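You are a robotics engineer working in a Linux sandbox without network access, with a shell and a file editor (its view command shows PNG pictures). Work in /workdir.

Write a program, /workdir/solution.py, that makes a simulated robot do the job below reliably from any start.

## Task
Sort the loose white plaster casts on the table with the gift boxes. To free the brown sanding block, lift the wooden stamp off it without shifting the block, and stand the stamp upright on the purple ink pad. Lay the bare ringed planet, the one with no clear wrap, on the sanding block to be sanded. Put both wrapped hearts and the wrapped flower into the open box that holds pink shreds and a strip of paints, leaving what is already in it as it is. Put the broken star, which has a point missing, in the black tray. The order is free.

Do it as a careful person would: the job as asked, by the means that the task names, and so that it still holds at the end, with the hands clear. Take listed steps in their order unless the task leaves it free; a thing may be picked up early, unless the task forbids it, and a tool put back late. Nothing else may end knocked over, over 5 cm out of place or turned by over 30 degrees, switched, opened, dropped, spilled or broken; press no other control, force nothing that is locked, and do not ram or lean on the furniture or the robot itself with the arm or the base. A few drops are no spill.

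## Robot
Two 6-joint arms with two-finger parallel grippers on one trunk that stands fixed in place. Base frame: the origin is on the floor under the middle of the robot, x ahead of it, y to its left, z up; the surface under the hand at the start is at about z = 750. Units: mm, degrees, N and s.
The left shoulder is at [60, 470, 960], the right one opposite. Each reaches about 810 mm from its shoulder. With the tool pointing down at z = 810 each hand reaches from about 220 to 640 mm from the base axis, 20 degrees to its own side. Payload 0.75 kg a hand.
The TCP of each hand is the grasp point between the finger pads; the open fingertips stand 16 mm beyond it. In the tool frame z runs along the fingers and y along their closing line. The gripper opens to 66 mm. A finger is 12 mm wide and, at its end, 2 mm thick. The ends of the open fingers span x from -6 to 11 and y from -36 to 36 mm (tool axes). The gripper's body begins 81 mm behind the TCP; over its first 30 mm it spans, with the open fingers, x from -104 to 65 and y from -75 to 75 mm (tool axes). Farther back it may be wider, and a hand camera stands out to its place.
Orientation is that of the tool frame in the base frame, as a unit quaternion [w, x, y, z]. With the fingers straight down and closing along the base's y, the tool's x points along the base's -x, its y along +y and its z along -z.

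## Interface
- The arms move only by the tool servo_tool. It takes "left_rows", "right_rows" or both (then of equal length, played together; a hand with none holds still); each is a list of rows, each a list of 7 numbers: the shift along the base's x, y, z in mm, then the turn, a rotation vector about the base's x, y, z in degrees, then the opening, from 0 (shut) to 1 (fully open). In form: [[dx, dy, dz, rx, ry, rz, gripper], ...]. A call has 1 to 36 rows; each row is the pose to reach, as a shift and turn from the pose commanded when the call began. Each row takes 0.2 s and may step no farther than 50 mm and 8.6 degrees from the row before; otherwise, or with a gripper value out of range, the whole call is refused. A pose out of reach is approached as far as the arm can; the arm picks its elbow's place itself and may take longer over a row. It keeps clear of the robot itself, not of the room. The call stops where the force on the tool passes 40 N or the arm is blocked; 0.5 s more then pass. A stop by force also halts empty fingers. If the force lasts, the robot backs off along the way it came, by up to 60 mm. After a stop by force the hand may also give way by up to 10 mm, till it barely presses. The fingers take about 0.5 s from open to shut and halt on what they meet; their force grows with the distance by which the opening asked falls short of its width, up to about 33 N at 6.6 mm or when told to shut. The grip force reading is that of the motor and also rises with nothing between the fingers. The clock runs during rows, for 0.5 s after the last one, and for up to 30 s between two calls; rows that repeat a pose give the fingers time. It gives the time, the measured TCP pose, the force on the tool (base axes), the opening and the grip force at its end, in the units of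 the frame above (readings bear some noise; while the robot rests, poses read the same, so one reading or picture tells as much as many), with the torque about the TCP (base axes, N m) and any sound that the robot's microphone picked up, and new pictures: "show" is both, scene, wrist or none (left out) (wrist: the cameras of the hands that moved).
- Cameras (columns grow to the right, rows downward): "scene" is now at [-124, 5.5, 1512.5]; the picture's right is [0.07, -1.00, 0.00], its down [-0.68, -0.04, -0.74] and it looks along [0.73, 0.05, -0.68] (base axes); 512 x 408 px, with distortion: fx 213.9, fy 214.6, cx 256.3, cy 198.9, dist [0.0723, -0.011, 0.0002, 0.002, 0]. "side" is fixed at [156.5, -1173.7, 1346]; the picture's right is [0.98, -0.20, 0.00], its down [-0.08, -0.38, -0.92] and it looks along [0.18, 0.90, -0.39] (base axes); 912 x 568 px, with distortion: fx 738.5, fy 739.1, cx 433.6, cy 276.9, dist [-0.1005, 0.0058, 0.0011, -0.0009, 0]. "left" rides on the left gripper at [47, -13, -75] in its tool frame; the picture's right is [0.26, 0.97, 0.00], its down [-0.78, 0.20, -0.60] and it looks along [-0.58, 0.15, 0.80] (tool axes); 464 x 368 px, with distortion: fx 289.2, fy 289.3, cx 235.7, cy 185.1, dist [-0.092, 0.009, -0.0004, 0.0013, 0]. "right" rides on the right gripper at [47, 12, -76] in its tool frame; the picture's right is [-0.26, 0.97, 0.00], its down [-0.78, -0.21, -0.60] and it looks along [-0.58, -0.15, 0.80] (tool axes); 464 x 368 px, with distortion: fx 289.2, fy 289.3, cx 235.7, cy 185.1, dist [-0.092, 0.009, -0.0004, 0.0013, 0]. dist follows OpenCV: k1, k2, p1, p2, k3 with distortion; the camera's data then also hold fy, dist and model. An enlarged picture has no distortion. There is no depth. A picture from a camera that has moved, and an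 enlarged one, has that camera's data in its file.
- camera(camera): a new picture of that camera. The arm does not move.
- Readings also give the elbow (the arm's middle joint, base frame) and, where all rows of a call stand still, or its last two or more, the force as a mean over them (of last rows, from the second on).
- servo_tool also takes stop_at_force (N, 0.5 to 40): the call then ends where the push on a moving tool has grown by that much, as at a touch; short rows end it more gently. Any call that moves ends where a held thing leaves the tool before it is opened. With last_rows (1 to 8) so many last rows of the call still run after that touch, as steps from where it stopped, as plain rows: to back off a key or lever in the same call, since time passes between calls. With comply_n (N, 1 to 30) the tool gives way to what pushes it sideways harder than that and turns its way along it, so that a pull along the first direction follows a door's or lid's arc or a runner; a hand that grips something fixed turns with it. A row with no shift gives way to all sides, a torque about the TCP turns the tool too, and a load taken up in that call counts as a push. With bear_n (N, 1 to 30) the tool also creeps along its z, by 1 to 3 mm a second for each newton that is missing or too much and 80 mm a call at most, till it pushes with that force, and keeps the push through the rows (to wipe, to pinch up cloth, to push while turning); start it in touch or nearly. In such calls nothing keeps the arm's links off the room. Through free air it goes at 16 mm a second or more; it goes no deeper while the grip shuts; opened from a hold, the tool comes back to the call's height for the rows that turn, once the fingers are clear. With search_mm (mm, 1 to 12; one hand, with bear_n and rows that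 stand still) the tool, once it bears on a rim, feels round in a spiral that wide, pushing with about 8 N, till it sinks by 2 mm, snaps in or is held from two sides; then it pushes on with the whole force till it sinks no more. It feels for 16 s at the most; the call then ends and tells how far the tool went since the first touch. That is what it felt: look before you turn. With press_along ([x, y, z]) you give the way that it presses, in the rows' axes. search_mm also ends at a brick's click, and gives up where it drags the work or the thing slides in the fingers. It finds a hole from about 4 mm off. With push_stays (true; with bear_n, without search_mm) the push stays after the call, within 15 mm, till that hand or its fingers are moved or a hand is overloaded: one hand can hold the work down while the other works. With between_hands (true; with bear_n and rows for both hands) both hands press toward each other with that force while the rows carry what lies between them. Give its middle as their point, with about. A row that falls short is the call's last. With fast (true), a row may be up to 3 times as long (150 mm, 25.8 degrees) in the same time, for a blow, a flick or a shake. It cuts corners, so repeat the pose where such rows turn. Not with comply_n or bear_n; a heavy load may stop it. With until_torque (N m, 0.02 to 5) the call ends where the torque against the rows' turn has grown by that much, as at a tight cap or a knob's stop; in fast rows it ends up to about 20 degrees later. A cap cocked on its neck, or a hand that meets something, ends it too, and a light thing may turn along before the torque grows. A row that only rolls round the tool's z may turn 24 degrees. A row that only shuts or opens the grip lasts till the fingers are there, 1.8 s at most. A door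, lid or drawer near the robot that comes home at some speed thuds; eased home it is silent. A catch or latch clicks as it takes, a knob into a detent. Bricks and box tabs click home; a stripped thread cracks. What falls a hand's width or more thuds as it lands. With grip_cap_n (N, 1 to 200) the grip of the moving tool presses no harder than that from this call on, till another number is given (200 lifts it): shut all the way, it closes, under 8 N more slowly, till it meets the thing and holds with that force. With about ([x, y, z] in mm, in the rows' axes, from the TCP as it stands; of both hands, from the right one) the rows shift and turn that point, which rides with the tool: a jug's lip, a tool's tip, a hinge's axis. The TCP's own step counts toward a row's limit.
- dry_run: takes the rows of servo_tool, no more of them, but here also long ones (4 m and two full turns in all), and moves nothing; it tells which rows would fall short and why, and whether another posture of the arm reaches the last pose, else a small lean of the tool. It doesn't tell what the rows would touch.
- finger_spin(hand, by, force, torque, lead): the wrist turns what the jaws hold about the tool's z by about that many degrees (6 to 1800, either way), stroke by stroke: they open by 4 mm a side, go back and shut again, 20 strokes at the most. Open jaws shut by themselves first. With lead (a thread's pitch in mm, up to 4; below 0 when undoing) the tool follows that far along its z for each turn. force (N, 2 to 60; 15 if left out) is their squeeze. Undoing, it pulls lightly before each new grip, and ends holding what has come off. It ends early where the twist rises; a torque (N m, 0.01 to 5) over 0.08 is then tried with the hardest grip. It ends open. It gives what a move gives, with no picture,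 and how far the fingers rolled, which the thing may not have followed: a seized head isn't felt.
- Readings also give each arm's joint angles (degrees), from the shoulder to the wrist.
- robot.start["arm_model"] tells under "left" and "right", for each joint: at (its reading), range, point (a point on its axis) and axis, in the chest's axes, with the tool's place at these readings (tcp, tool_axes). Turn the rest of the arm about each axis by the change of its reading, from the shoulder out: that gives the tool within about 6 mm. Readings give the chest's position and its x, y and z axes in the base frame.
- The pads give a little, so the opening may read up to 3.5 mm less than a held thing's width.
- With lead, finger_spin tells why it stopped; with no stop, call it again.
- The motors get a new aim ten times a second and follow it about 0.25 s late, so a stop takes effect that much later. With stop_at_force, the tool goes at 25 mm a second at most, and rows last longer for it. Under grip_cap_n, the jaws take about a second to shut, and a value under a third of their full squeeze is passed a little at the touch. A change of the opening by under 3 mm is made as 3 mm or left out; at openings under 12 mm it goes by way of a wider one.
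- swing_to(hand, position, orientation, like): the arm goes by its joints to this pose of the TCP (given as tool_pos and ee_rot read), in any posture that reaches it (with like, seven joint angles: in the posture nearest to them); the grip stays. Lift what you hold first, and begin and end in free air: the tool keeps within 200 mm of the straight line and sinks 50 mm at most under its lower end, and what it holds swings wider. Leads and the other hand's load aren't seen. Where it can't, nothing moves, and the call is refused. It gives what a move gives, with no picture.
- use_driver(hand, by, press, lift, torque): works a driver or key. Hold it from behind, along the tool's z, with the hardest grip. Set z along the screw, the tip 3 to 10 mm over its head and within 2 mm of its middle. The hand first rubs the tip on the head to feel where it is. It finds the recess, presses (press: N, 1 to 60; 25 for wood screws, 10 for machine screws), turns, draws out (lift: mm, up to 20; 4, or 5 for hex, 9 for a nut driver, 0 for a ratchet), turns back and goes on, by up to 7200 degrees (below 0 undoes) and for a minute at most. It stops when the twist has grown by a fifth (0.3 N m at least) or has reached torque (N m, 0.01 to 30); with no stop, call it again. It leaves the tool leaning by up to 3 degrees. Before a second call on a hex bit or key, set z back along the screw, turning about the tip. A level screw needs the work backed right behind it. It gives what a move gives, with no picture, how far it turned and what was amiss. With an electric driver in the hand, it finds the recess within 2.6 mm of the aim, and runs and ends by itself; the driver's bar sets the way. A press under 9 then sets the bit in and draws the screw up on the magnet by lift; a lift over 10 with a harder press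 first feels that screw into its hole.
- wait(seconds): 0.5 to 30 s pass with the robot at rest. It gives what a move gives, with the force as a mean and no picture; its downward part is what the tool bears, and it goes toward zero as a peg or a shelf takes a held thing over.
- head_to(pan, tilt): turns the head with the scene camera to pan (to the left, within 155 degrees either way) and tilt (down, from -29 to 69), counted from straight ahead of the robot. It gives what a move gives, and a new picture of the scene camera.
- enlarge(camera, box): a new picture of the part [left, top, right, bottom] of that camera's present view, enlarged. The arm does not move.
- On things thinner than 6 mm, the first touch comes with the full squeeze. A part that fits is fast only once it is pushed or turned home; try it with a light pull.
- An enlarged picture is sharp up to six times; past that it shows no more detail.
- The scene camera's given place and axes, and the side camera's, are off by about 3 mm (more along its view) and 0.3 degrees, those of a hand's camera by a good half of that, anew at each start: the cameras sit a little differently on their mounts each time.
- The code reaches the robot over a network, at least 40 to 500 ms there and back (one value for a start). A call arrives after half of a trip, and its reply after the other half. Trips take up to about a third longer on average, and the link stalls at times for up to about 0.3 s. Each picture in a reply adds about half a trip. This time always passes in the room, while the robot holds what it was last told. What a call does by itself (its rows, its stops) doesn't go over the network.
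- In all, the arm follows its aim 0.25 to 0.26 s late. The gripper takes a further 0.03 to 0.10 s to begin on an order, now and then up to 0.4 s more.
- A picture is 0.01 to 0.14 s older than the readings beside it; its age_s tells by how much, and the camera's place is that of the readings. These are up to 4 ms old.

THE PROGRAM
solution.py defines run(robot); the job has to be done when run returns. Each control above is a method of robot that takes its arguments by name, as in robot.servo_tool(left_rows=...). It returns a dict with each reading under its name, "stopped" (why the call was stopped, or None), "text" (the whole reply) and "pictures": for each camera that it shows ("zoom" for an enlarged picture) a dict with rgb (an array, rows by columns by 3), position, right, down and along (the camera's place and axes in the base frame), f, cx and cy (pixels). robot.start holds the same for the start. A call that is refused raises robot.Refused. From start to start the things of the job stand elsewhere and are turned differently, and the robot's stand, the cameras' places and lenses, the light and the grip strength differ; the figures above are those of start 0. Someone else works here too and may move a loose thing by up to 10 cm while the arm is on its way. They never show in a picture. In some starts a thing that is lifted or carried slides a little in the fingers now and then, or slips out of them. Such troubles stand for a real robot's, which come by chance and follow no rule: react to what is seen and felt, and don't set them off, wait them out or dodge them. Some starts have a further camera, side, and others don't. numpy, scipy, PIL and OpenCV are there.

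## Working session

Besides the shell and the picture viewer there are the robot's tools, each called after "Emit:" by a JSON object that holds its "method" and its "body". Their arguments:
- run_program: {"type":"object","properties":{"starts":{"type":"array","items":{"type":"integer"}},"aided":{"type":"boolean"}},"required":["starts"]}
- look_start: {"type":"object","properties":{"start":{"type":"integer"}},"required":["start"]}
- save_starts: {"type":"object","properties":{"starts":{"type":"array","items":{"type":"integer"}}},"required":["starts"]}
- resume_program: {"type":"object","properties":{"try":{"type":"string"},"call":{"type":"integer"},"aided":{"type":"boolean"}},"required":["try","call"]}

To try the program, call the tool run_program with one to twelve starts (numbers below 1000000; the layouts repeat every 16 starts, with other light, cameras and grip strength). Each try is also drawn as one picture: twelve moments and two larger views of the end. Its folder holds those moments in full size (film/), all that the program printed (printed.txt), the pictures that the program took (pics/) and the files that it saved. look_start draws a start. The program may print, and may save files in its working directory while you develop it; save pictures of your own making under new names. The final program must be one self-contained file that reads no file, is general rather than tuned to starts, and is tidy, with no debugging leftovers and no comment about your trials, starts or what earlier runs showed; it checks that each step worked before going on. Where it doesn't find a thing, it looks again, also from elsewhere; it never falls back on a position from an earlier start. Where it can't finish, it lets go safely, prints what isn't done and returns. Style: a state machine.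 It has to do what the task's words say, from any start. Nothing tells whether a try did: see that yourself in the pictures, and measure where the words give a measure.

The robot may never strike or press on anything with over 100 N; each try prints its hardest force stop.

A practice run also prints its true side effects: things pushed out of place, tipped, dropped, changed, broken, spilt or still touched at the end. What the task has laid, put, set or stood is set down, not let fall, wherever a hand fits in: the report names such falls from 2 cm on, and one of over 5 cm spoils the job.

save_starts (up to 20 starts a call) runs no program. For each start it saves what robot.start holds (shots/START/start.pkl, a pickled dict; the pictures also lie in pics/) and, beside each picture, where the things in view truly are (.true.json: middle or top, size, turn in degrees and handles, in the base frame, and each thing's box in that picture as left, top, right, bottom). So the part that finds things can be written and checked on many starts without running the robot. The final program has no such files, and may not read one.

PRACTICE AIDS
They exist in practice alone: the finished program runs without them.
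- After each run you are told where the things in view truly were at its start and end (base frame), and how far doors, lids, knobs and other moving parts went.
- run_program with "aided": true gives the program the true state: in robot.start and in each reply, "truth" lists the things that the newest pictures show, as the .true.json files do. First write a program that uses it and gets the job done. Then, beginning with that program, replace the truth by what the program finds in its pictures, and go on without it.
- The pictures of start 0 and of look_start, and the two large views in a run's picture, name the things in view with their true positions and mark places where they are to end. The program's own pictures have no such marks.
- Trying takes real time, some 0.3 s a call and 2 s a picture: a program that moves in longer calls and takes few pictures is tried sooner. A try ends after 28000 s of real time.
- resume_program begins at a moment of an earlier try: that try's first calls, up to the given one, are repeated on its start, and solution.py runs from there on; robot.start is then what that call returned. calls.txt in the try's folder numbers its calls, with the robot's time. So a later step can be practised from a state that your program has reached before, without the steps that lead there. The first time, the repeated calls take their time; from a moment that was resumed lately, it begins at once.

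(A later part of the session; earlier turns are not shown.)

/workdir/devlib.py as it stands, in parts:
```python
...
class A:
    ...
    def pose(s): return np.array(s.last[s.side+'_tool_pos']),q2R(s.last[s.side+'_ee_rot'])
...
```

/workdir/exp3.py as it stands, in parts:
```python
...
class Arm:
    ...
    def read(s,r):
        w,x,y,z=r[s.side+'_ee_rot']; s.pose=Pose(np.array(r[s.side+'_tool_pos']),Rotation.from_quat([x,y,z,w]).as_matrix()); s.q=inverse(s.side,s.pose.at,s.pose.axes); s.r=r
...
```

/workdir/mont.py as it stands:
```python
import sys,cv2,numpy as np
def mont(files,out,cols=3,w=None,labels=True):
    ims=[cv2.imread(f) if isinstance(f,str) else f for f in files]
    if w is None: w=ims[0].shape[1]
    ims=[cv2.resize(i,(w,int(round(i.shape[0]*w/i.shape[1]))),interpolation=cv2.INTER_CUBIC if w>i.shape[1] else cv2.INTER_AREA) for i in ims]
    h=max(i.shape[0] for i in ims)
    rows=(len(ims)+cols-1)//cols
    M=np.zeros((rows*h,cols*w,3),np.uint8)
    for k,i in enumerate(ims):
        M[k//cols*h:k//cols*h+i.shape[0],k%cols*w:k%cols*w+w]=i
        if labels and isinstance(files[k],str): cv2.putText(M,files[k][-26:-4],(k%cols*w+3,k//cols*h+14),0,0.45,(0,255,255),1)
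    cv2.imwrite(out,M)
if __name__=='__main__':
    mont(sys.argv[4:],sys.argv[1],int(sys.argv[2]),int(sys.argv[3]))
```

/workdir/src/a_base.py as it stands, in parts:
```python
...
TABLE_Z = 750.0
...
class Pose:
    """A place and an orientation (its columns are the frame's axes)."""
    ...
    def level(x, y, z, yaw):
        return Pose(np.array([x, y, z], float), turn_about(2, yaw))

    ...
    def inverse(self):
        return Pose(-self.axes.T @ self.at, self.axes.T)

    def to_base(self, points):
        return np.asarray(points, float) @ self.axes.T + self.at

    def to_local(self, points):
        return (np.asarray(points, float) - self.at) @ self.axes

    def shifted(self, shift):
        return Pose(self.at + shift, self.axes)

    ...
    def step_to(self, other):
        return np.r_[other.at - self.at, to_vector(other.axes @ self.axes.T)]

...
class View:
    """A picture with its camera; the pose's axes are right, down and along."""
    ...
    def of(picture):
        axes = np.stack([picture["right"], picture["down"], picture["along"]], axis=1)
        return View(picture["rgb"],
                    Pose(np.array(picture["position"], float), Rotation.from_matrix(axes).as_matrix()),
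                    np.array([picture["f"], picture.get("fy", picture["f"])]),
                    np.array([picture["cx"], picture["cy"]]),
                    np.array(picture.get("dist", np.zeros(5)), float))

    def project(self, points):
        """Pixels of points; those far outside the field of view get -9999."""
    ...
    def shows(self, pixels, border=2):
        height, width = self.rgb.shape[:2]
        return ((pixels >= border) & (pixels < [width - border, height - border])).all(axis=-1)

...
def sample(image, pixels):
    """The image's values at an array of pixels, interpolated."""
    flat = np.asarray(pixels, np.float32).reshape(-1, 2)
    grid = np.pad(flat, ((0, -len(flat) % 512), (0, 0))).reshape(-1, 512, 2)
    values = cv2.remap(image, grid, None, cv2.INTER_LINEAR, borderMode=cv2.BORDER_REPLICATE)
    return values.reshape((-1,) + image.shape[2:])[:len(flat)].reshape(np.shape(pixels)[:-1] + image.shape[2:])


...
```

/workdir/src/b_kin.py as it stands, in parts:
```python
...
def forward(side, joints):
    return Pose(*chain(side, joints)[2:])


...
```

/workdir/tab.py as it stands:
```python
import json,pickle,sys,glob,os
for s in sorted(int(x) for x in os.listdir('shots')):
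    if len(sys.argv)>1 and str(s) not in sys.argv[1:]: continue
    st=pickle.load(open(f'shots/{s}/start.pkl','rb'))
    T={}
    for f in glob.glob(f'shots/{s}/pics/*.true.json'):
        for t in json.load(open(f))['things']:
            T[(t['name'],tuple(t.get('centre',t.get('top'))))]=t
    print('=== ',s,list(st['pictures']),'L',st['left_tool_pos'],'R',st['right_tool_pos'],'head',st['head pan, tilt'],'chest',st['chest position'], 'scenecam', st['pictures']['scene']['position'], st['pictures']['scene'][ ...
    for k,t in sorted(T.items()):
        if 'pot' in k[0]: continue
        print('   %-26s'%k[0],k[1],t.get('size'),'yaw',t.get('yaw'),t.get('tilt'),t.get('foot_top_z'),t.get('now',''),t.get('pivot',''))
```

View /workdir/start0/pics/000_side.png

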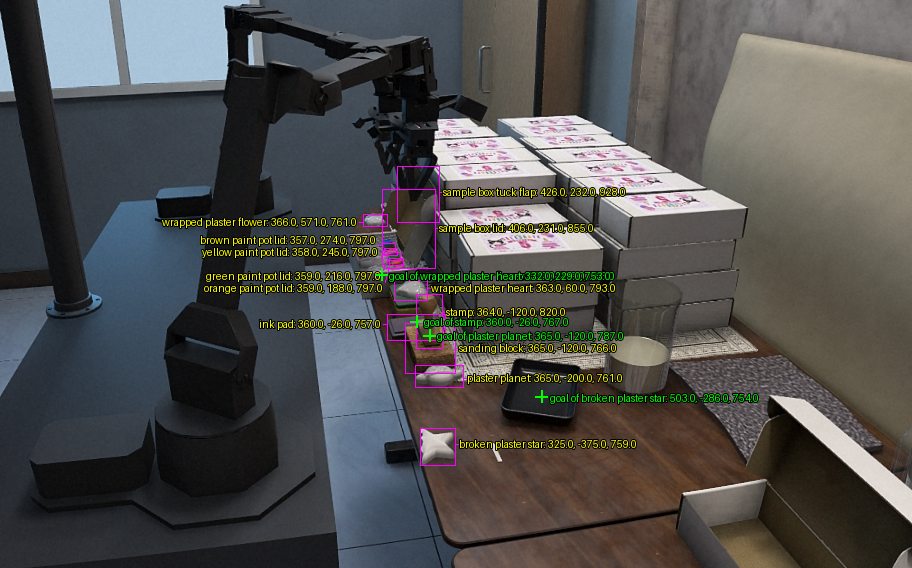

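```bash
cd /workdir; python3 tab.py 0 13; cat devlib.py; python3 - <<'E'
import pickle,cv2,numpy as np
from mont import mont
D=pickle.load(open('runs/004_start13/log.pkl','rb'))
L=[e for e in D['log'][D['n2']:] if e['r']['pictures']]
print(len(L))
ims=[]
for k,e in enumerate(L):
    im=e['r']['pictures'][e['side']]['rgb'][...,::-1].copy(); cv2.putText(im,str(k),(5,20),0,0.7,(0,255,255),2); ims.append(im)
mont(ims,'v/a.png',6,330)
print(len(D['Z']),len(D['G']))
E
```

```text
===  0 ['scene', 'right', 'left', 'side'] L [349.4, 230.6, 991.0] R [340.0, -98.0, 1037.1] head [3.8, 42.6] chest [-0.0, -0.2, 960.1] scenecam [-124.     5.5 1512.5] 213.9 289.2
   black tray                 (503.0, -286.0, 754.0) [130.0, 86.0] yaw 65.0 None None  
   broken plaster star        (325.0, -375.0, 759.0) [66.0, 44.0, 18.0] yaw 80.0 0 [750.0, 768.0]  
   ink pad                    (360.0, -26.0, 757.0) [94.0, 64.0, 13.0] yaw 0.0 1 [750.0, 765.0]  
   plaster planet             (365.0, -200.0, 761.0) [76.0, 46.0, 19.0] yaw 0.0 1 [750.0, 771.0]  
   sample box                 (332.0, 229.0, 753.0) [203.0, 98.0] yaw -88.0 None None  
   sample box lid             (406.0, 231.0, 855.0) None yaw None None None 115.0 [386.0, 231.0, 805.0]
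   sample box tuck flap       (426.0, 232.0, 928.0) None yaw None None None 59.0 [431.0, 232.0, 903.0]
   sanding block              (365.0, -120.0, 766.0) [110.0, 62.0, 30.0] yaw -90.0 1 [750.0, 782.0]  
   stamp                      (364.0, -120.0, 820.0) [60.0, 30.0, 78.0] yaw -90.0 1 [780.0, 859.0]  
   wrapped plaster flower     (366.0, 571.0, 761.0) [60.0, 44.0, 20.0] yaw -17.0 1 [750.0, 772.0]  
   wrapped plaster heart      (355.0, 420.0, 760.0) [55.0, 54.0, 20.0] yaw -169.0 0 [750.0, 771.0]  
   wrapped plaster heart      (363.0, 60.0, 793.0) [55.0, 54.0, 20.0] yaw -90.0 1 [782.0, 803.0]  
===  13 ['scene', 'right', 'left', 'side'] L [325.4, 140.7, 1055.2] R [321.5, -148.1, 1023.0] head [4.0, 46.8] chest [-0.1, 0.1, 959.9] scenecam [-127.4    5.6 1506.6] 210.4 289.2
   black tray                 (530.0, -320.0, 754.0) [130.0, 86.0] yaw -89.0 None None  
   broken plaster star        (408.0, -429.0, 759.0) [66.0, 44.0, 18.0] yaw 75.0 0 [750.0, 768.0]  
   ink pad                    (410.0, -76.0, 757.0) [94.0, 64.0, 13.0] yaw 0.0 1 [750.0, 765.0]  
   plaster planet             (415.0, -250.0, 761.0) [76.0, 46.0, 19.0] yaw 0.0 1 [750.0, 771.0]  
   sample box                 (382.0, 179.0, 753.0) [203.0, 98.0] yaw -88.0 None None  
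   sample box lid             (456.0, 181.0, 855.0) None yaw None None None 115.0 [436.0, 181.0, 805.0]
   sample box tuck flap       (476.0, 182.0, 928.0) None yaw None None None 59.0 [481.0, 182.0, 903.0]
   sanding block              (415.0, -170.0, 766.0) [110.0, 62.0, 30.0] yaw -90.0 1 [750.0, 782.0]  
   stamp                      (414.0, -170.0, 820.0) [60.0, 30.0, 78.0] yaw -90.0 1 [780.0, 859.0]  
   wrapped plaster flower     (377.0, 413.0, 760.0) [60.0, 44.0, 20.0] yaw -172.0 0 [750.0, 770.0]  
   wrapped plaster heart      (413.0, 10.0, 793.0) [55.0, 54.0, 20.0] yaw -90.0 1 [782.0, 803.0]  
   wrapped plaster heart      (413.0, 340.0, 760.0) [55.0, 54.0, 20.0] yaw -90.0 0 [750.0, 771.0]  
import numpy as np, cv2, pickle
from scipy.spatial.transform import Rotation as Rot
def rv(v): return Rot.from_rotvec(np.radians(v)).as_matrix()
def vr(R): return np.degrees(Rot.from_matrix(R).as_rotvec())
def q2R(q): return Rot.from_quat([q[1],q[2],q[3],q[0]]).as_matrix()
DOWN=np.diag([-1.,1,-1])
def toolR(yaw,lean,side=0): return rv([0,0,yaw])@rv([side,0,0])@rv([0,-lean,0])@DOWN
def proj(p, X):
    d=np.array(X,float)-p['position']
    z=d@p['along']; x=d@p['right']/z; y=d@p['down']/z
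    k=p.get('dist',np.zeros(5)); r2=x*x+y*y; s=1+k[0]*r2+k[1]*r2*r2
    xd=x*s+2*k[2]*x*y+k[3]*(r2+2*x*x); yd=y*s+k[2]*(r2+2*y*y)+2*k[3]*x*y
    return np.stack([p['cx']+p['f']*xd, p['cy']+p.get('fy',p['f'])*yd],-1)
class A:
    def __init__(s,robot,side,log):
        s.r=robot; s.side=side; s.log=log
        s.last=robot.start
        s.p=np.array(s.last[side+'_tool_pos']); s.R=q2R(s.last[side+'_ee_rot']); s.g=1
    def pose(s): return np.array(s.last[s.side+'_tool_pos']),q2R(s.last[s.side+'_ee_rot'])
    def go(s,p,R=None,g=None,step=30,hold=0,**kw):
        R=s.R if R is None else R; g=s.g if g is None else g
        d=np.array(p,float)-s.p; w=vr(R@s.R.T)
        n=int(max(1,np.ceil(np.linalg.norm(d)/step),np.ceil(np.linalg.norm(w)/7)))
        rows=[[*(d*k/n),*(w*k/n),g] for k in range(1,n+1)]
        rows+=[rows[-1]]*hold
        r=s.r.servo_tool(**{s.side+'_rows':[[float(x) for x in q] for q in rows]},**kw)
        s.p=np.array(p,float); s.R=R; s.g=g; s.last=r
        s.log.append(dict(side=s.side,cp=s.p,cR=s.R,g=g,r={k:v for k,v in r.items() if k!='truth'}))
        if r['stopped'] or 'short' in r['text']: print('!!',r['stopped'],[l for l in r['text'].split('\n') if 'short' in l])
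        return r
def zoom_at(robot,p,cam,X,half=43):
    u,v=proj(p,X); H,W=p['rgb'].shape[:2]; hv=half*H/W
    u=np.clip(u,half,W-half); v=np.clip(v,hv,H-hv)
    return robot.enlarge(camera=cam,box=[int(u-half),int(v-hv),int(u+half),int(v+hv)])['pictures']['zoom']
UP=305.85; FORE=300.; HAND=200.; BEND=11.22
TOOL=np.array([[0,0,1.],[0,1,0],[-1,0,0]])
def Rx(a): c,s=np.cos(np.radians(a)),np.sin(np.radians(a)); return np.array([[1,0,0],[0,c,-s],[0,s,c]])
def Ry(a): c,s=np.cos(np.radians(a)),np.sin(np.radians(a)); return np.array([[c,0,s],[0,1,0],[-s,0,c]])
def Rz(a): c,s=np.cos(np.radians(a)),np.sin(np.radians(a)); return np.array([[c,-s,0],[s,c,0],[0,0,1]])
def sh(side): return np.array([60,470. if side=='left' else -470.,960])
def fk(side,q):
    B=Rz(q[0]); e=sh(side)+B@Ry(q[1]+BEND)@[0,0,UP]; F=B@Ry(q[1]+q[2]-90); w=e+F[:,0]*FORE
    R=F@Rx(q[3])@Ry(q[4])@Rx(q[5])@TOOL
    return w+HAND*R[:,2],R
def ik(side,p,R,like=None):
    w=p-HAND*R[:,2]-sh(side); az=np.degrees(np.arctan2(w[1],w[0])); r=np.hypot(w[0],w[1]); h=w[2]; d=np.hypot(r,h)
    e=np.arctan2(h,r)+np.arccos((UP*UP+d*d-FORE*FORE)/(2*UP*d)); q2=90-np.degrees(e)-BEND
    f=np.degrees(np.arctan2(h-UP*np.sin(e),r-UP*np.cos(e))); q3=90-f-q2
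    M=(Rz(az)@Ry(-f)).T@R@TOOL.T
    q5=np.degrees(np.arccos(np.clip(M[0,0],-1,1))); q4=np.degrees(np.arctan2(M[1,0],-M[2,0])); q6=np.degrees(np.arctan2(M[0,1],M[0,2]))
    return np.array([az,q2,q3,q4,q5,q6])
def goq(a,q,g=None,step=30,**kw):
    q0=ik(a.side,a.p,a.R); g=a.g if g is None else g
    n=1
    while True:
        P=[fk(a.side,q0+(q-q0)*k/n) for k in range(n+1)]
        if all(np.linalg.norm(P[k+1][0]-P[k][0])<step and np.linalg.norm(vr(P[k+1][1]@P[k][1].T))<7 for k in range(n)): break
        n+=1
    P=P[1:]
    while P:
        part,P=P[:20],P[20:]
        rows=[[float(x) for x in (*(p-a.p),*vr(R@a.R.T),g)] for p,R in part]
        r=a.r.servo_tool(**{a.side+'_rows':rows},**({} if P else kw))
        a.p,a.R=part[-1]; a.g=g; a.last=r
        a.log.append(dict(side=a.side,cp=a.p,cR=a.R,g=g,r={k:v for k,v in r.items() if k!='truth'}))
        if r['stopped'] or 'short' in r['text']: print('!!',r['stopped'],[l for l in r['text'].split('\n') if 'short' in l])
    return r
def gop(a,p,R,**kw): return goq(a,ik(a.side,np.array(p,float),R),**kw)
24
5 4
```

View /workdir/v/a.png

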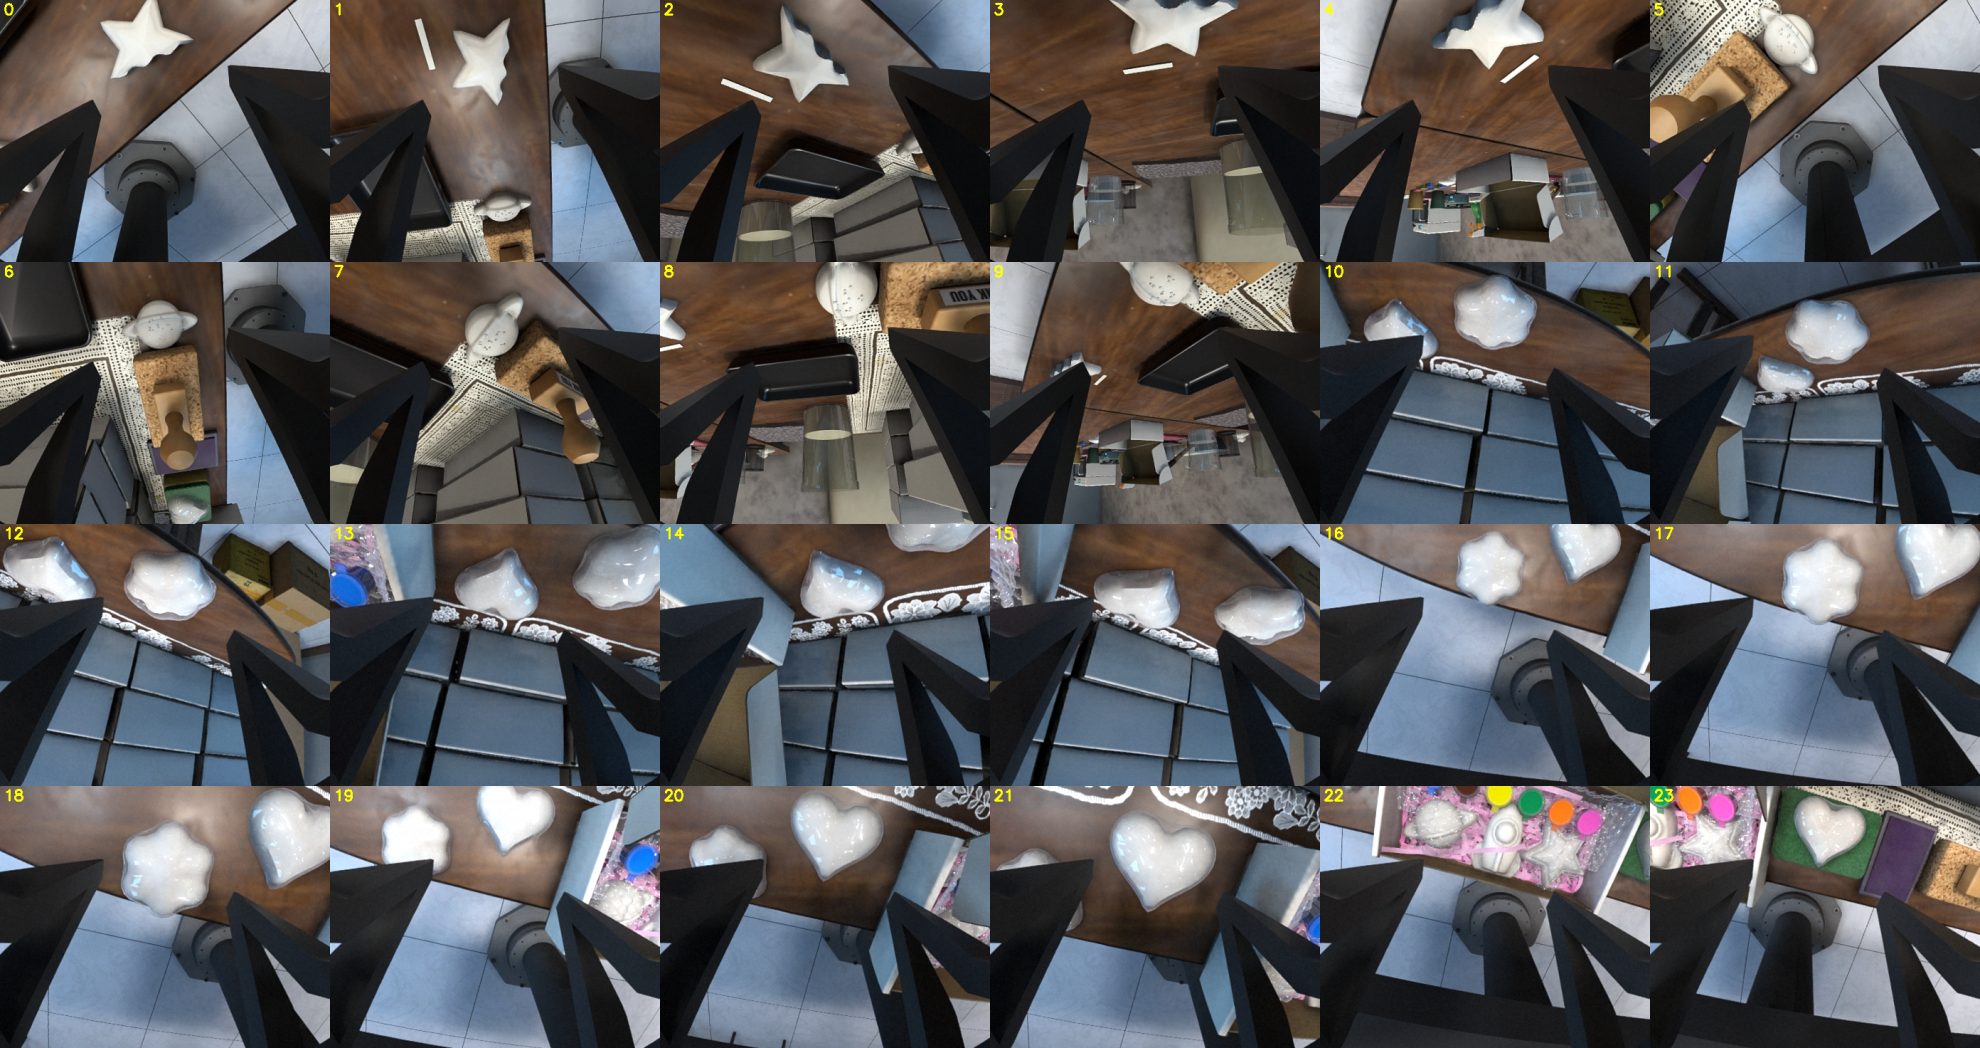

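```bash
cd /workdir; cat > dev.py <<'E'
import glob,pickle,sys,os,json,time
def load(*parts,g=None):
    g={} if g is None else g
    for f in sorted(glob.glob('/workdir/src/*.py')):
        if not parts or os.path.basename(f)[0] in parts: exec(compile(open(f).read(),f,'exec'),g)
    return g
E
python3 - <<'E'
from dev import *
load('a','b',g=globals())
np.set_printoptions(precision=1,suppress=True,linewidth=200)
for s in (16,17,22):
    D=pickle.load(open(f'runs/005_start{s}/log.pkl','rb'))
    h=View.of(D['sc']); print(h.focal,h.dist,h.rgb.shape)
    for y,z in zip((495,165,-165,-495),D['Z']):
        v=View.of(z); print('  ',v.focal,v.project([440,y,760]),v.rgb.shape, np.round(v.rgb.reshape(-1,3).mean(0)))
print(D['start']['text'] if 'text' in D['start'] else D['start'].keys())
print(D['log'][-1]['r']['text'])
E
ls runs/005_start16 runs/005_start16/pics | head -50
```

```text
[226.4 227.2] [ 0.1 -0.   0.   0.   0. ] (408, 512, 3)
   [1158.6 1158.6] [254.  206.8] (410, 512, 3) [72. 79. 83.]
   [1153. 1153.] [257.3 206.9] (410, 512, 3) [83. 84. 84.]
   [1151.8 1151.8] [260.6 206.7] (410, 512, 3) [90. 84. 79.]
   [1160.8 1160.8] [264.8 206.3] (410, 512, 3) [80. 62. 48.]
[208.2 208.9] [ 0.1 -0.   0.   0.   0. ] (408, 512, 3)
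   [1150.4 1150.4] [252.7 208. ] (410, 512, 3) [71. 72. 72.]
   [1155.4 1155.4] [258.6 205.2] (410, 512, 3) [73. 72. 74.]
   [1158.9 1158.9] [261.8 205.2] (410, 512, 3) [74. 71. 70.]
   [1168.8 1168.8] [265.2 209.7] (410, 512, 3) [72. 56. 46.]
[250.2 251.1] [ 0.1 -0.   0.   0.   0. ] (408, 512, 3)
   [1166.3 1166.3] [253.3 208.4] (410, 512, 3) [66. 72. 78.]
   [1159.1 1159.1] [257.5 204.6] (410, 512, 3) [75. 75. 75.]
   [1159.1 1159.1] [260.6 205.1] (410, 512, 3) [84. 80. 78.]
   [1155. 1155.] [263.8 207.4] (410, 512, 3) [74. 57. 45.]
time_s: 0.0
left_tool_pos: [312.9, 167.4, 1076.3]
left_ee_rot: [-0.004, 0.001, 1.0, 0.005]
left_force: [0.4, 0.6, -0.9]
left_moment: [-0.02, 0.07, 0.0]
left_finger_gap: 66.0
left_grip_force: 0.0
left_joint angles: [50.2, 7.5, 0.0, 77.5, -0.1, 95.8, 50.1]
left_elbow: [123.0, 394.9, 1250.2]
right_tool_pos: [325.4, -139.9, 1038.2]
right_ee_rot: [-0.004, -0.001, 1.0, -0.004]
right_force: [-0.8, -0.5, -0.2]
right_moment: [0.0, 0.05, 0.01]
right_finger_gap: 66.0
right_grip_force: 0.0
right_joint angles: [51.2, 13.1, 0.0, 77.1, 0.0, 90.5, 51.1]
right_elbow: [139.0, -372.1, 1239.0]
chest position: [-0.1, -0.1, 960.1]
chest axes: [[1.0, -0.0002, 0.0], [0.0002, 1.0, 0.0], [0.0, 0.0, 1.0]]
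head pan, tilt: [9.1, 53.1]
time_s: 59.5
left_tool_pos: [288.8, 419.7, 1084.2]
left_ee_rot: [0.008, -0.003, 1.0, -0.001]
left_force: [3.7, 0.1, -0.8]
left_moment: [-0.1, -0.08, 0.01]
left_finger_gap: 66.0
left_grip_force: 0.1
left_joint angles: [12.5, -24.0, 0.0, 109.2, -0.1, 94.0, 12.8]
left_elbow: [-6.1, 485.1, 1257.9]
right_tool_pos: [288.3, -341.5, 1082.2]
right_ee_rot: [0.004, 0.004, 1.0, 0.002]
right_force: [0.5, -0.8, -7.7]
right_moment: [0.32, -0.37, -0.03]
right_finger_gap: 66.0
right_grip_force: 0.0
right_joint angles: [29.4, -18.5, 0.0, 105.0, 0.0, 93.2, 29.8]
right_elbow: [26.1, -489.0, 1262.9]
right joints allow a turn about the tool's z of: [140.0, -200.0]
chest position: [-0.1, -0.1, 960.1]
chest axes: [[1.0, 0.0, 0.0], [0.0, 1.0, 0.0], [0.0, 0.0, 1.0]]
head pan, tilt: [0.1, 55.0]
runs/005_start16:
calls.txt
film
film.png
log.pkl
pics
printed.txt
solution.py

runs/005_start16/pics:
000_left.json
000_left.png
000_right.json
000_right.png
000_scene.json
000_scene.png
000_side.json
000_side.png
008_scene.json
008_scene.png
009_zoom.json
009_zoom.png
010_zoom.json
010_zoom.png
011_zoom.json
011_zoom.png
012_zoom.json
012_zoom.png
013_scene.json
013_scene.png
014_left.json
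014_left.png
015_left.json
015_left.png
018_left.json
018_left.png
021_left.json
021_left.png
024_right.json
024_right.png
026_right.json
026_right.png
029_right.json
029_right.png
030_right.json
030_right.png
```

```bash
cd /workdir; cat > src/c_survey.py <<'E'
# --------------------------------------------------------------------------
# The head camera's survey of the table
# --------------------------------------------------------------------------

HEAD_TILT = 55.0
SURVEY_FOCAL = 1100.0
WORK_AREA = (np.array([200.0, -700.0]), np.array([700.0, 700.0]))


def stitch(tiles, low, high):
    """One picture, without distortion, of a part of the table, from enlarged tiles."""
    frame = View(None, tiles[0].pose, np.full(2, SURVEY_FOCAL), np.zeros(2), np.zeros(5))
    corners = frame.project(list(itertools.product(*zip([*low, TABLE_Z], [*high, TABLE_Z + 120]))))
    centre = -np.floor(corners.min(axis=0))
    width, height = (corners.max(axis=0) + centre).astype(int)
    total, weight = np.zeros((height, width, 3), np.float32), np.zeros((height, width, 1), np.float32)
    for tile in tiles:
        scale = SURVEY_FOCAL / tile.focal
        matrix = np.c_[np.diag(scale), centre - scale * tile.centre]
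        inner = np.pad(np.ones(np.subtract(tile.rgb.shape[:2], 4), np.uint8), 2)
        share = cv2.warpAffine(cv2.distanceTransform(inner, cv2.DIST_L1, 3), matrix, (width, height))[..., None] ** 2
        total += share * cv2.warpAffine(tile.rgb, matrix, (width, height), flags=cv2.INTER_CUBIC)
        weight += share
    picture = np.where(weight > 0, total / np.maximum(weight, 1e-9), np.nan)
    return replace(frame, rgb=picture, centre=centre)


def survey(robot, low, high):
    """A sharp view of the table between two corners; what it doesn't cover is NaN."""
    head = View.of(robot.camera(camera="scene")["pictures"]["scene"])
    size = np.array(head.rgb.shape[1::-1])
    half = size / 2 * head.focal / SURVEY_FOCAL
    xs, ys = np.meshgrid(np.linspace(low[0], high[0], 5), np.linspace(low[1], high[1], 9))
    pixels = np.clip(head.project(np.stack([xs, ys, np.full(xs.shape, TABLE_Z)], axis=-1)), 0, size).reshape(-1, 2)
    first, last = pixels.min(axis=0), pixels.max(axis=0)
    counts = np.ceil((last - first) / (1.9 * half)).astype(int)
    tiles = []
    for index in itertools.product(*map(range, counts)):
        middle = np.clip((first + last) / 2 + (index - (counts - 1) / 2) * 1.9 * half, half, size - half)
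        box = np.round(np.r_[middle - half, middle + half]).astype(int).tolist()
        tiles.append(View.of(robot.enlarge(camera="scene", box=box)["pictures"]["zoom"]))
    return stitch(tiles, low, high)


@dataclass(frozen=True)
class Chart:
    """A view redrawn on a level plane, one pixel a millimetre; rows run along x."""
    rgb: np.ndarray
    seen: np.ndarray
    corner: np.ndarray
    eye: np.ndarray

    @staticmethod
    def of(view, low, high, z):
        corner = np.array([*np.floor(low), z], float)
        rows, columns = np.mgrid[:int(high[0] - low[0]), :int(high[1] - low[1])]
        pixels = view.project(corner + np.stack([rows, columns, 0 * rows], axis=-1))
        rgb = sample(view.rgb.astype(np.float32), pixels)
        seen = view.shows(pixels) & np.isfinite(rgb).all(axis=-1)
        return Chart(np.where(seen[..., None], rgb, np.float32(0)), seen, corner, view.pose.at)

    def pixels(self, points):
        """Column and row at which points of any height appear."""
        rays = np.asarray(points, float) - self.eye
        flat = self.eye + rays * ((self.corner[2] - self.eye[2]) / rays[..., 2:])
        return (flat - self.corner)[..., 1::-1]

    def points(self, pixels, z):
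        """The points at height z that appear at these columns and rows."""
        pixels = np.asarray(pixels, float)
        rays = self.corner + np.stack([pixels[..., 1], pixels[..., 0], 0 * pixels[..., 0]], axis=-1) - self.eye
        return self.eye + rays * ((z - self.eye[2]) / rays[..., 2:])
E
cat >> dev.py <<'E'
def surveys(g):
    import numpy as np
    out={}
    for f in ['runs/003_start0','runs/004_start13']+sorted(glob.glob('runs/005_start*')):
        if not os.path.exists(f+'/log.pkl'): continue
        D=pickle.load(open(f+'/log.pkl','rb')); s=int(f.split('start')[1])
        out[s]=g['stitch']([g['View'].of(z) for z in D['Z']],*g['WORK_AREA'])
    return out
def truth(s):
    T={}
    for f in glob.glob(f'/workdir/shots/{s%16}/pics/*.true.json'):
        for t in json.load(open(f))['things']: T[(t['name'],tuple(t.get('centre',t.get('top'))))]=t
    return [(k[0],k[1],t.get('yaw')) for k,t in sorted(T.items())]
def show(rgb): 
    import numpy as np
    return np.clip(np.nan_to_num(rgb),0,255).astype(np.uint8)[...,::-1]
E
python3 - <<'E'
from dev import *
load('a','b','c',g=globals())
from mont import mont
S=surveys(globals()); ims=[]
for s,v in S.items():
    c=Chart.of(v,*WORK_AREA,760); ims.append(show(c.rgb)[::-1,::-1].copy()); cv2.putText(ims[-1],str(s),(5,30),0,1,(0,255,255),2)
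mont(ims[:8],'v/a.png',2,1000)
cv2.imwrite('v/b.png',show(S[13].rgb)); print(S[13].rgb.shape)
E
```

```text
(571, 2185, 3)
```

View /workdir/v/a.png

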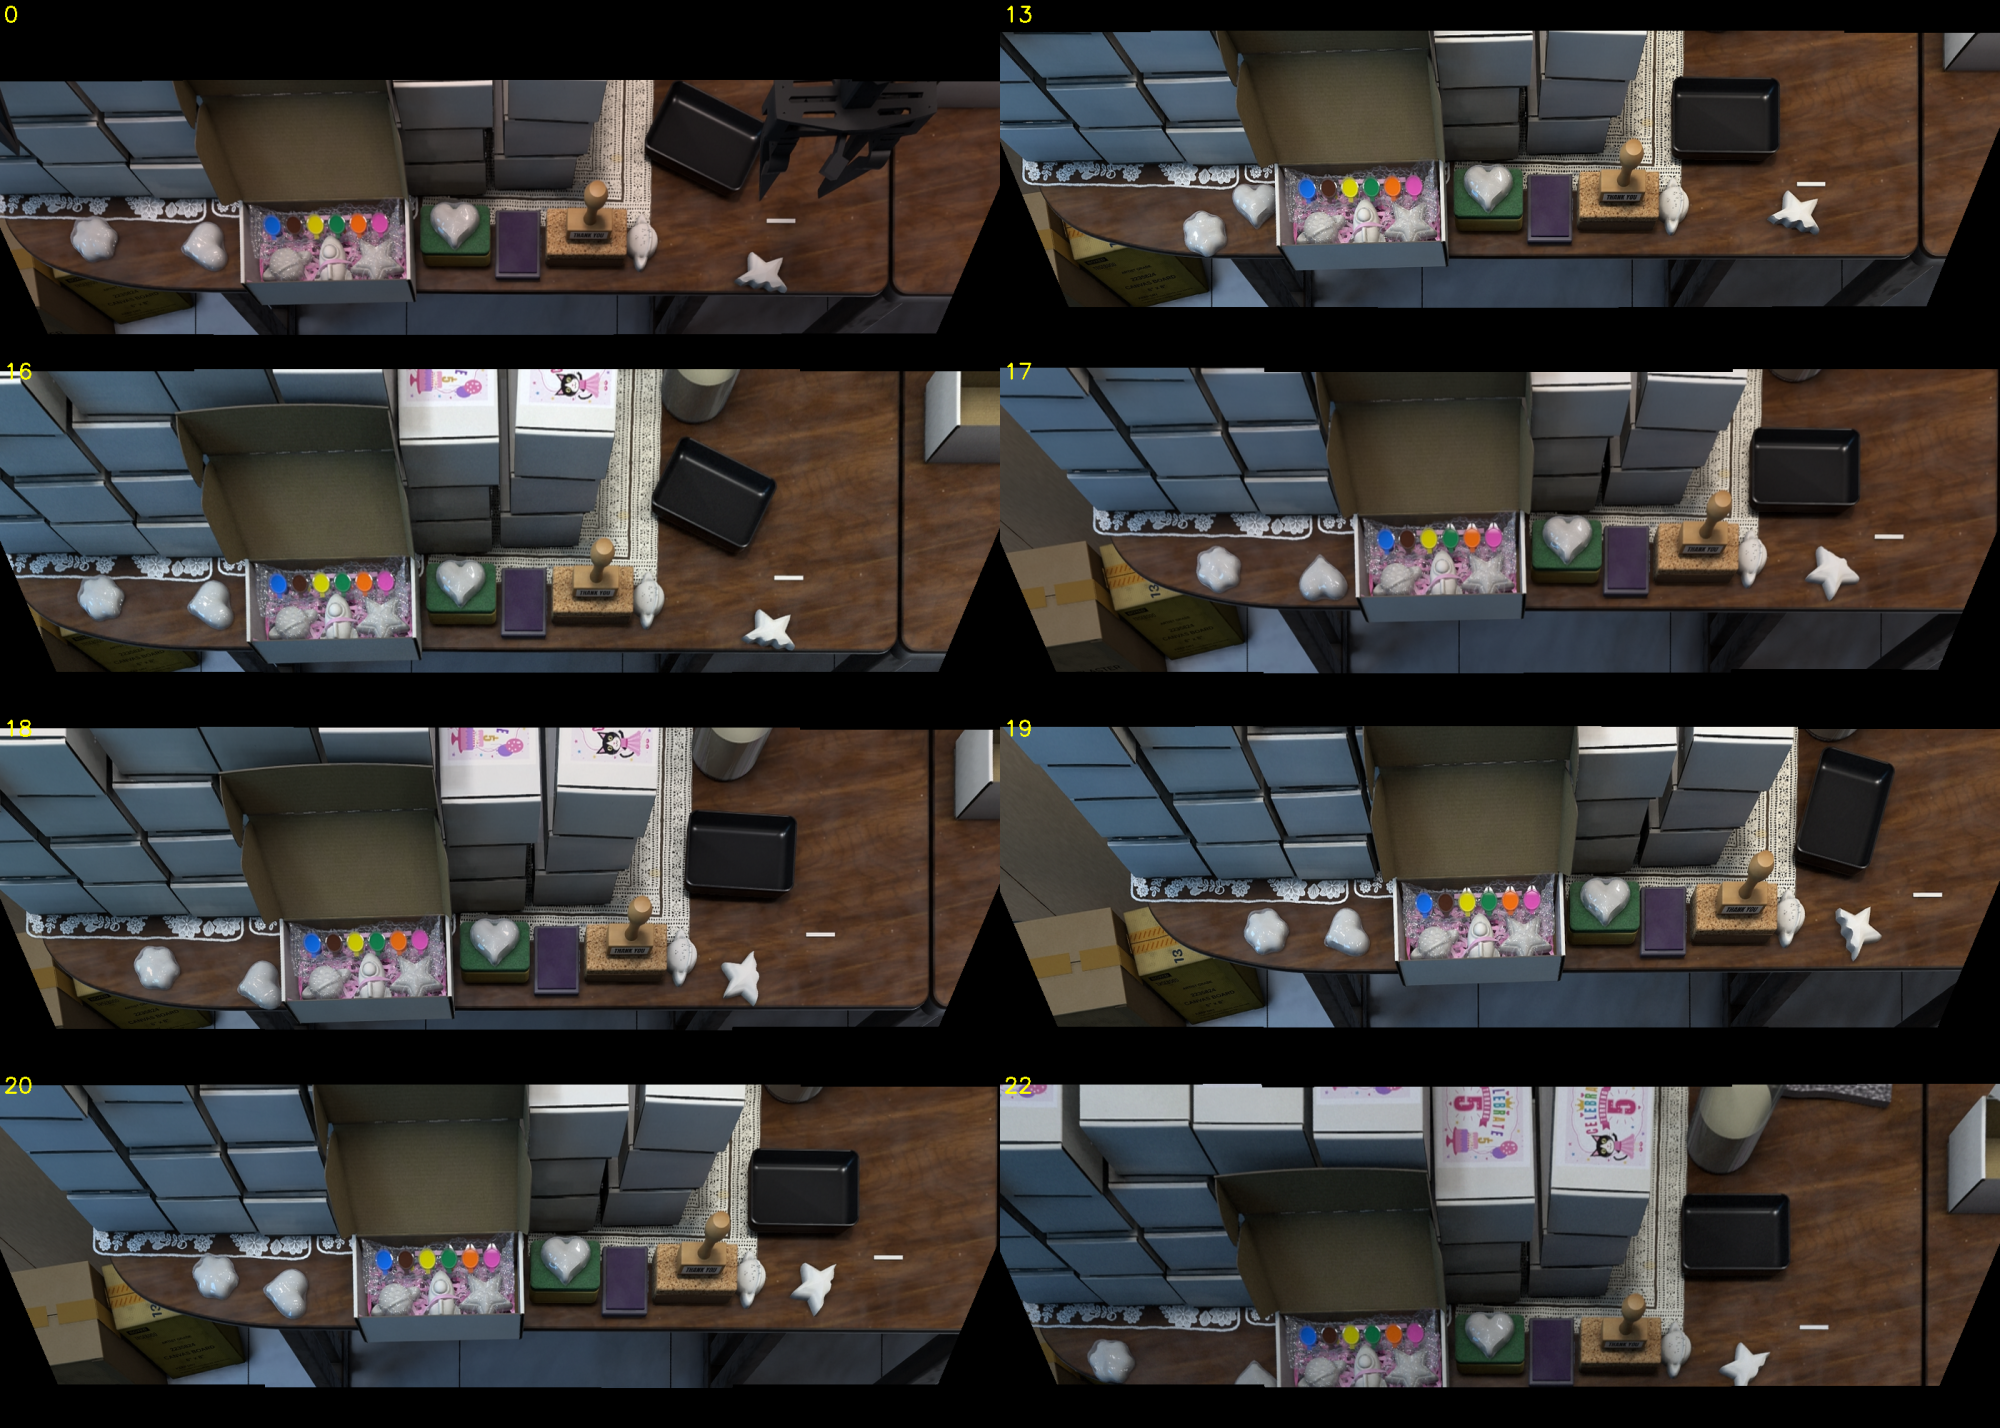

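View /workdir/v/b.png

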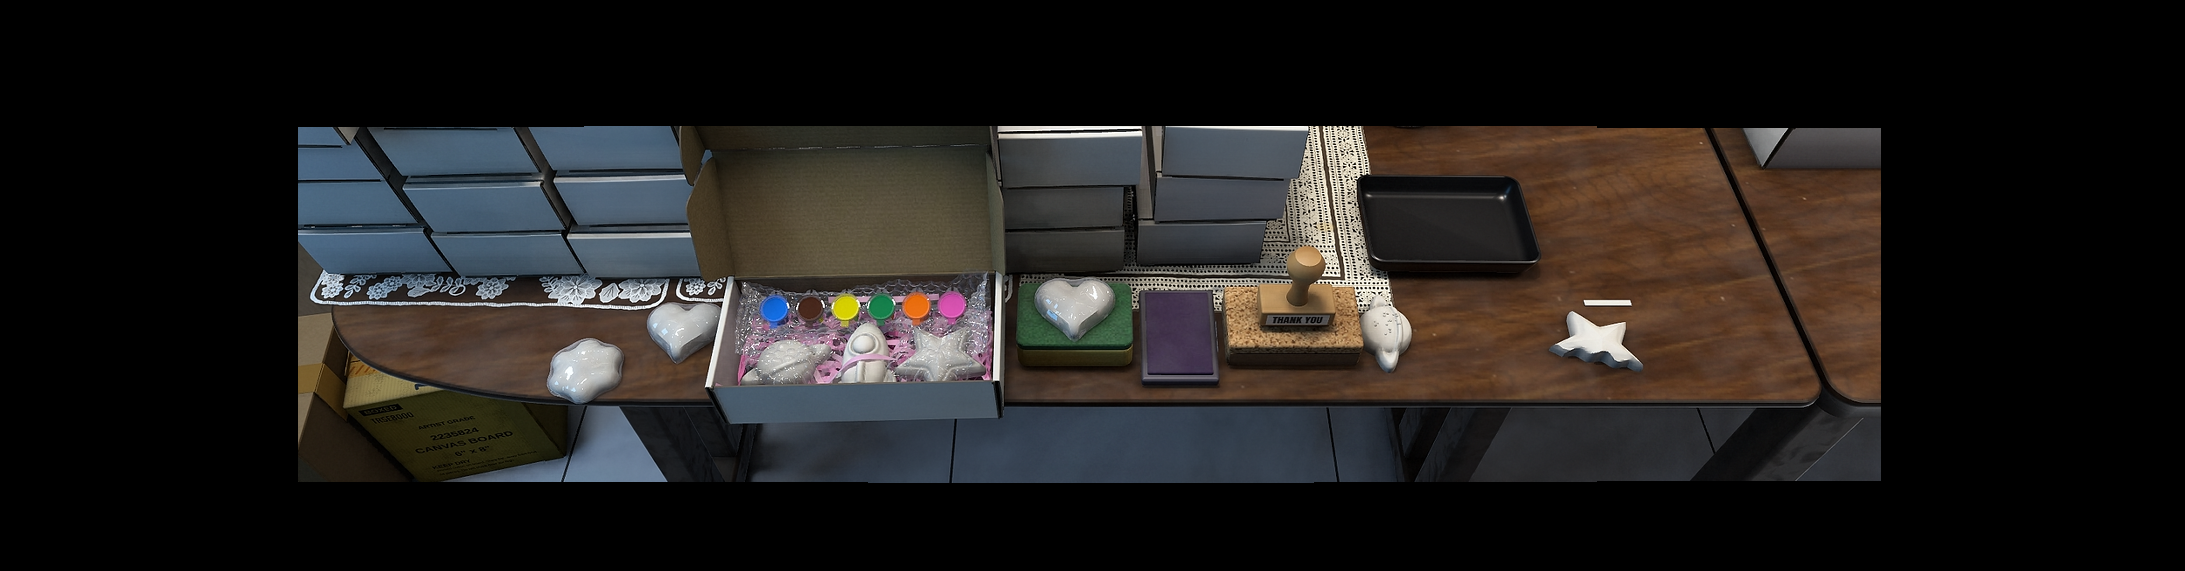

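```bash
cd /workdir; cat > m1.py <<'E'
from dev import *
load('a','b','c',g=globals())
from mont import mont
from scipy.optimize import least_squares
np.set_printoptions(precision=1,suppress=True,linewidth=200)
V=pickle.load(open('V13.pkl','rb')); print(type(V),type(V[0]),V[0].keys() if isinstance(V[0],dict) else [type(x) for x in V[0]])
E
python3 m1.py; tail -30 an6.py
```

```text
<class 'list'> <class 'dict'> dict_keys(['position', 'right', 'down', 'along', 'f', 'cx', 'cy', 'fy', 'dist', 'model', 'age_s', 'rgb'])
for f in sorted(glob.glob('runs/005*/log.pkl')):
    D=pickle.load(open(f,'rb'))
    for side in ('left','right'):
        o={}
        for e in D['log']:
            if e['side']!=side or e['tag'] in('','wait'): continue
            o.setdefault(e['tag'],[]).append(forward(side,e['want']).step_to(forward(side,e['q'])))
        if 'first' in o:
            print(f,side,*[(k,np.sqrt(np.mean(np.square(v),0))[:3].round(1).tolist()) for k,v in o.items()])
            print('   wait',[e['r'][side+'_tool_pos'] for e in D['log'] if e['side']==side and e['tag']=='wait'])
    box=np.array([t['top'] for t in D['truth'] if t['name']=='sample box'][0])
    for t in D['truth']:
        if t['name'] in('gift box','gift box lid'): G[(t['name'],tuple(np.array(t['centre'])-box*[1,1,0]))]=t.get('yaw')
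for f in glob.glob('shots/*/pics/*.true.json'):
    T=json.load(open(f))['things']; b=[t['top'] for t in T if t['name']=='sample box']
    for t in T:
        if b and t['name']=='gift box': G[(t['name'],tuple(np.array(t['centre'])-np.array(b[0])*[1,1,0]))]=t.get('yaw')
print([(k[0][4:],tuple(int(x) for x in k[1]),v) for k,v in sorted(G.items())])
D=pickle.load(open('runs/005_start17/log.pkl','rb'))
for e in D['log']:
    if e['side']=='left' and e['tag'][:5] in('first','again'): print(e['tag'],'move',e['want']-e['q0'],'err',e['q']-e['want'])
ims=[]
for f in sorted(glob.glob('runs/005*/log.pkl')):
    D=pickle.load(open(f,'rb')); box=np.array([t['top'] for t in D['truth'] if t['name']=='sample box'][0])
    xs=box[0]+np.arange(250,-70,-1.);ys=box[1]+np.arange(480,-800,-1.)
    X=np.stack([*np.meshgrid(xs,ys,indexing='ij'),np.full((len(xs),len(ys)),750.)],-1); M=np.zeros(X.shape,np.uint8)
    for z in D['Z']:
        v=View.of(z); px=v.project(X); ok=v.shows(px); M[ok]=sample(v.rgb,px)[ok]
    ims.append(M[40:,:,::-1])
cv2.imwrite('v/a.png',np.vstack(ims))
```

```bash
cd /workdir; cat > m1.py <<'E'
from dev import *
load('a','b','c',g=globals())
from mont import mont
from scipy.optimize import least_squares
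np.set_printoptions(precision=1,suppress=True,linewidth=200)
V=[View.of(p) for p in pickle.load(open('V13.pkl','rb'))]
D=pickle.load(open('runs/004_start13/log.pkl','rb'))
L=[e for e in D['log'][D['n2']:] if e['r']['pictures']]
R=[View.of(e['r']['pictures'][e['side']]) for e in L]
Q=[]
for e in L:
    s=e['side']; w,x,y,z=e['r'][s+'_ee_rot']; p=Pose(np.array(e['r'][s+'_tool_pos']),Rotation.from_quat([x,y,z,w]).as_matrix()); Q.append((s,inverse(s,p.at,p.axes),p))
def pred(k,x):
    s,q,p=Q[k]; return forward(s,q+x[:6]).shifted(x[6:])@p.inverse()@R[k].pose
for side,good in (('right',[0,1,2,3,4,6,7,8,9]),('left',[10,11,12,13,14,15])):
    f=lambda x: np.r_[np.concatenate([pred(k,x).step_to(V[k].pose)*[1,1,1,3,3,3] for k in good]),x*0.03]
    x=least_squares(f,np.zeros(9),loss='soft_l1').x; print(side,x,np.abs(f(x)).max())
    for k in range(24):
        if Q[k][0]==side and k not in good: V[k]=replace(V[k],pose=pred(k,x))
S=surveys(globals())
def crop(v,pose,z,r=45,k=4):
    a=np.arange(-r,r,1/k); X,Y=np.meshgrid(a,-a); P=pose.to_base(np.stack([X,Y,0*X+z],-1)); im=show(sample(v.rgb.astype(np.float32),v.project(P))).copy()
    for t in range(-r+r%10,r,10):
        u=int((t+r)*k); o=im.copy(); cv2.line(o,(u,0),(u,2*r*k),(0,255,255) if t==0 else (0,0,255),1); cv2.line(o,(0,2*r*k-u),(2*r*k,2*r*k-u),(0,255,255) if t==0 else (0,0,255),1); im=cv2.addWeighted(o,.4,im,.6,0)
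    e=pose.to_local(v.pose.at); cv2.putText(im,'%d %d %d'%tuple(e),(3,14),0,.5,(0,255,0),1); return im
if __name__=='__main__':
    star=Pose.level(408,-429,750,75); pl=Pose.level(415,-250,750,0); fl=Pose.level(377,413,750,-172); h=Pose.level(413,340,750,-90)
    ims=[crop(v,star,6) for v in (V[0],V[1],V[2],V[4],S[13])]+[crop(v,pl,6) for v in (V[5],V[6],V[7],V[8],S[13])]+[crop(v,fl,6) for v in (V[16],V[17],V[18],V[10],S[13])]+[crop(v,h,6) for v in (V[20],V[21],V[13],V[14],S[13])]
    mont(ims,'v/a.png',5)
E
python3 m1.py
```

```text
right [ 0.4 -1.8  2.4 -0.8  3.3 -4.6 23.1 12.5 -3.4] 4.435963921713665
left [ 0.8  0.7  0.5  0.1 -0.8  0.2  0.2 -1.9  4.4] 2.4664610650483523
```

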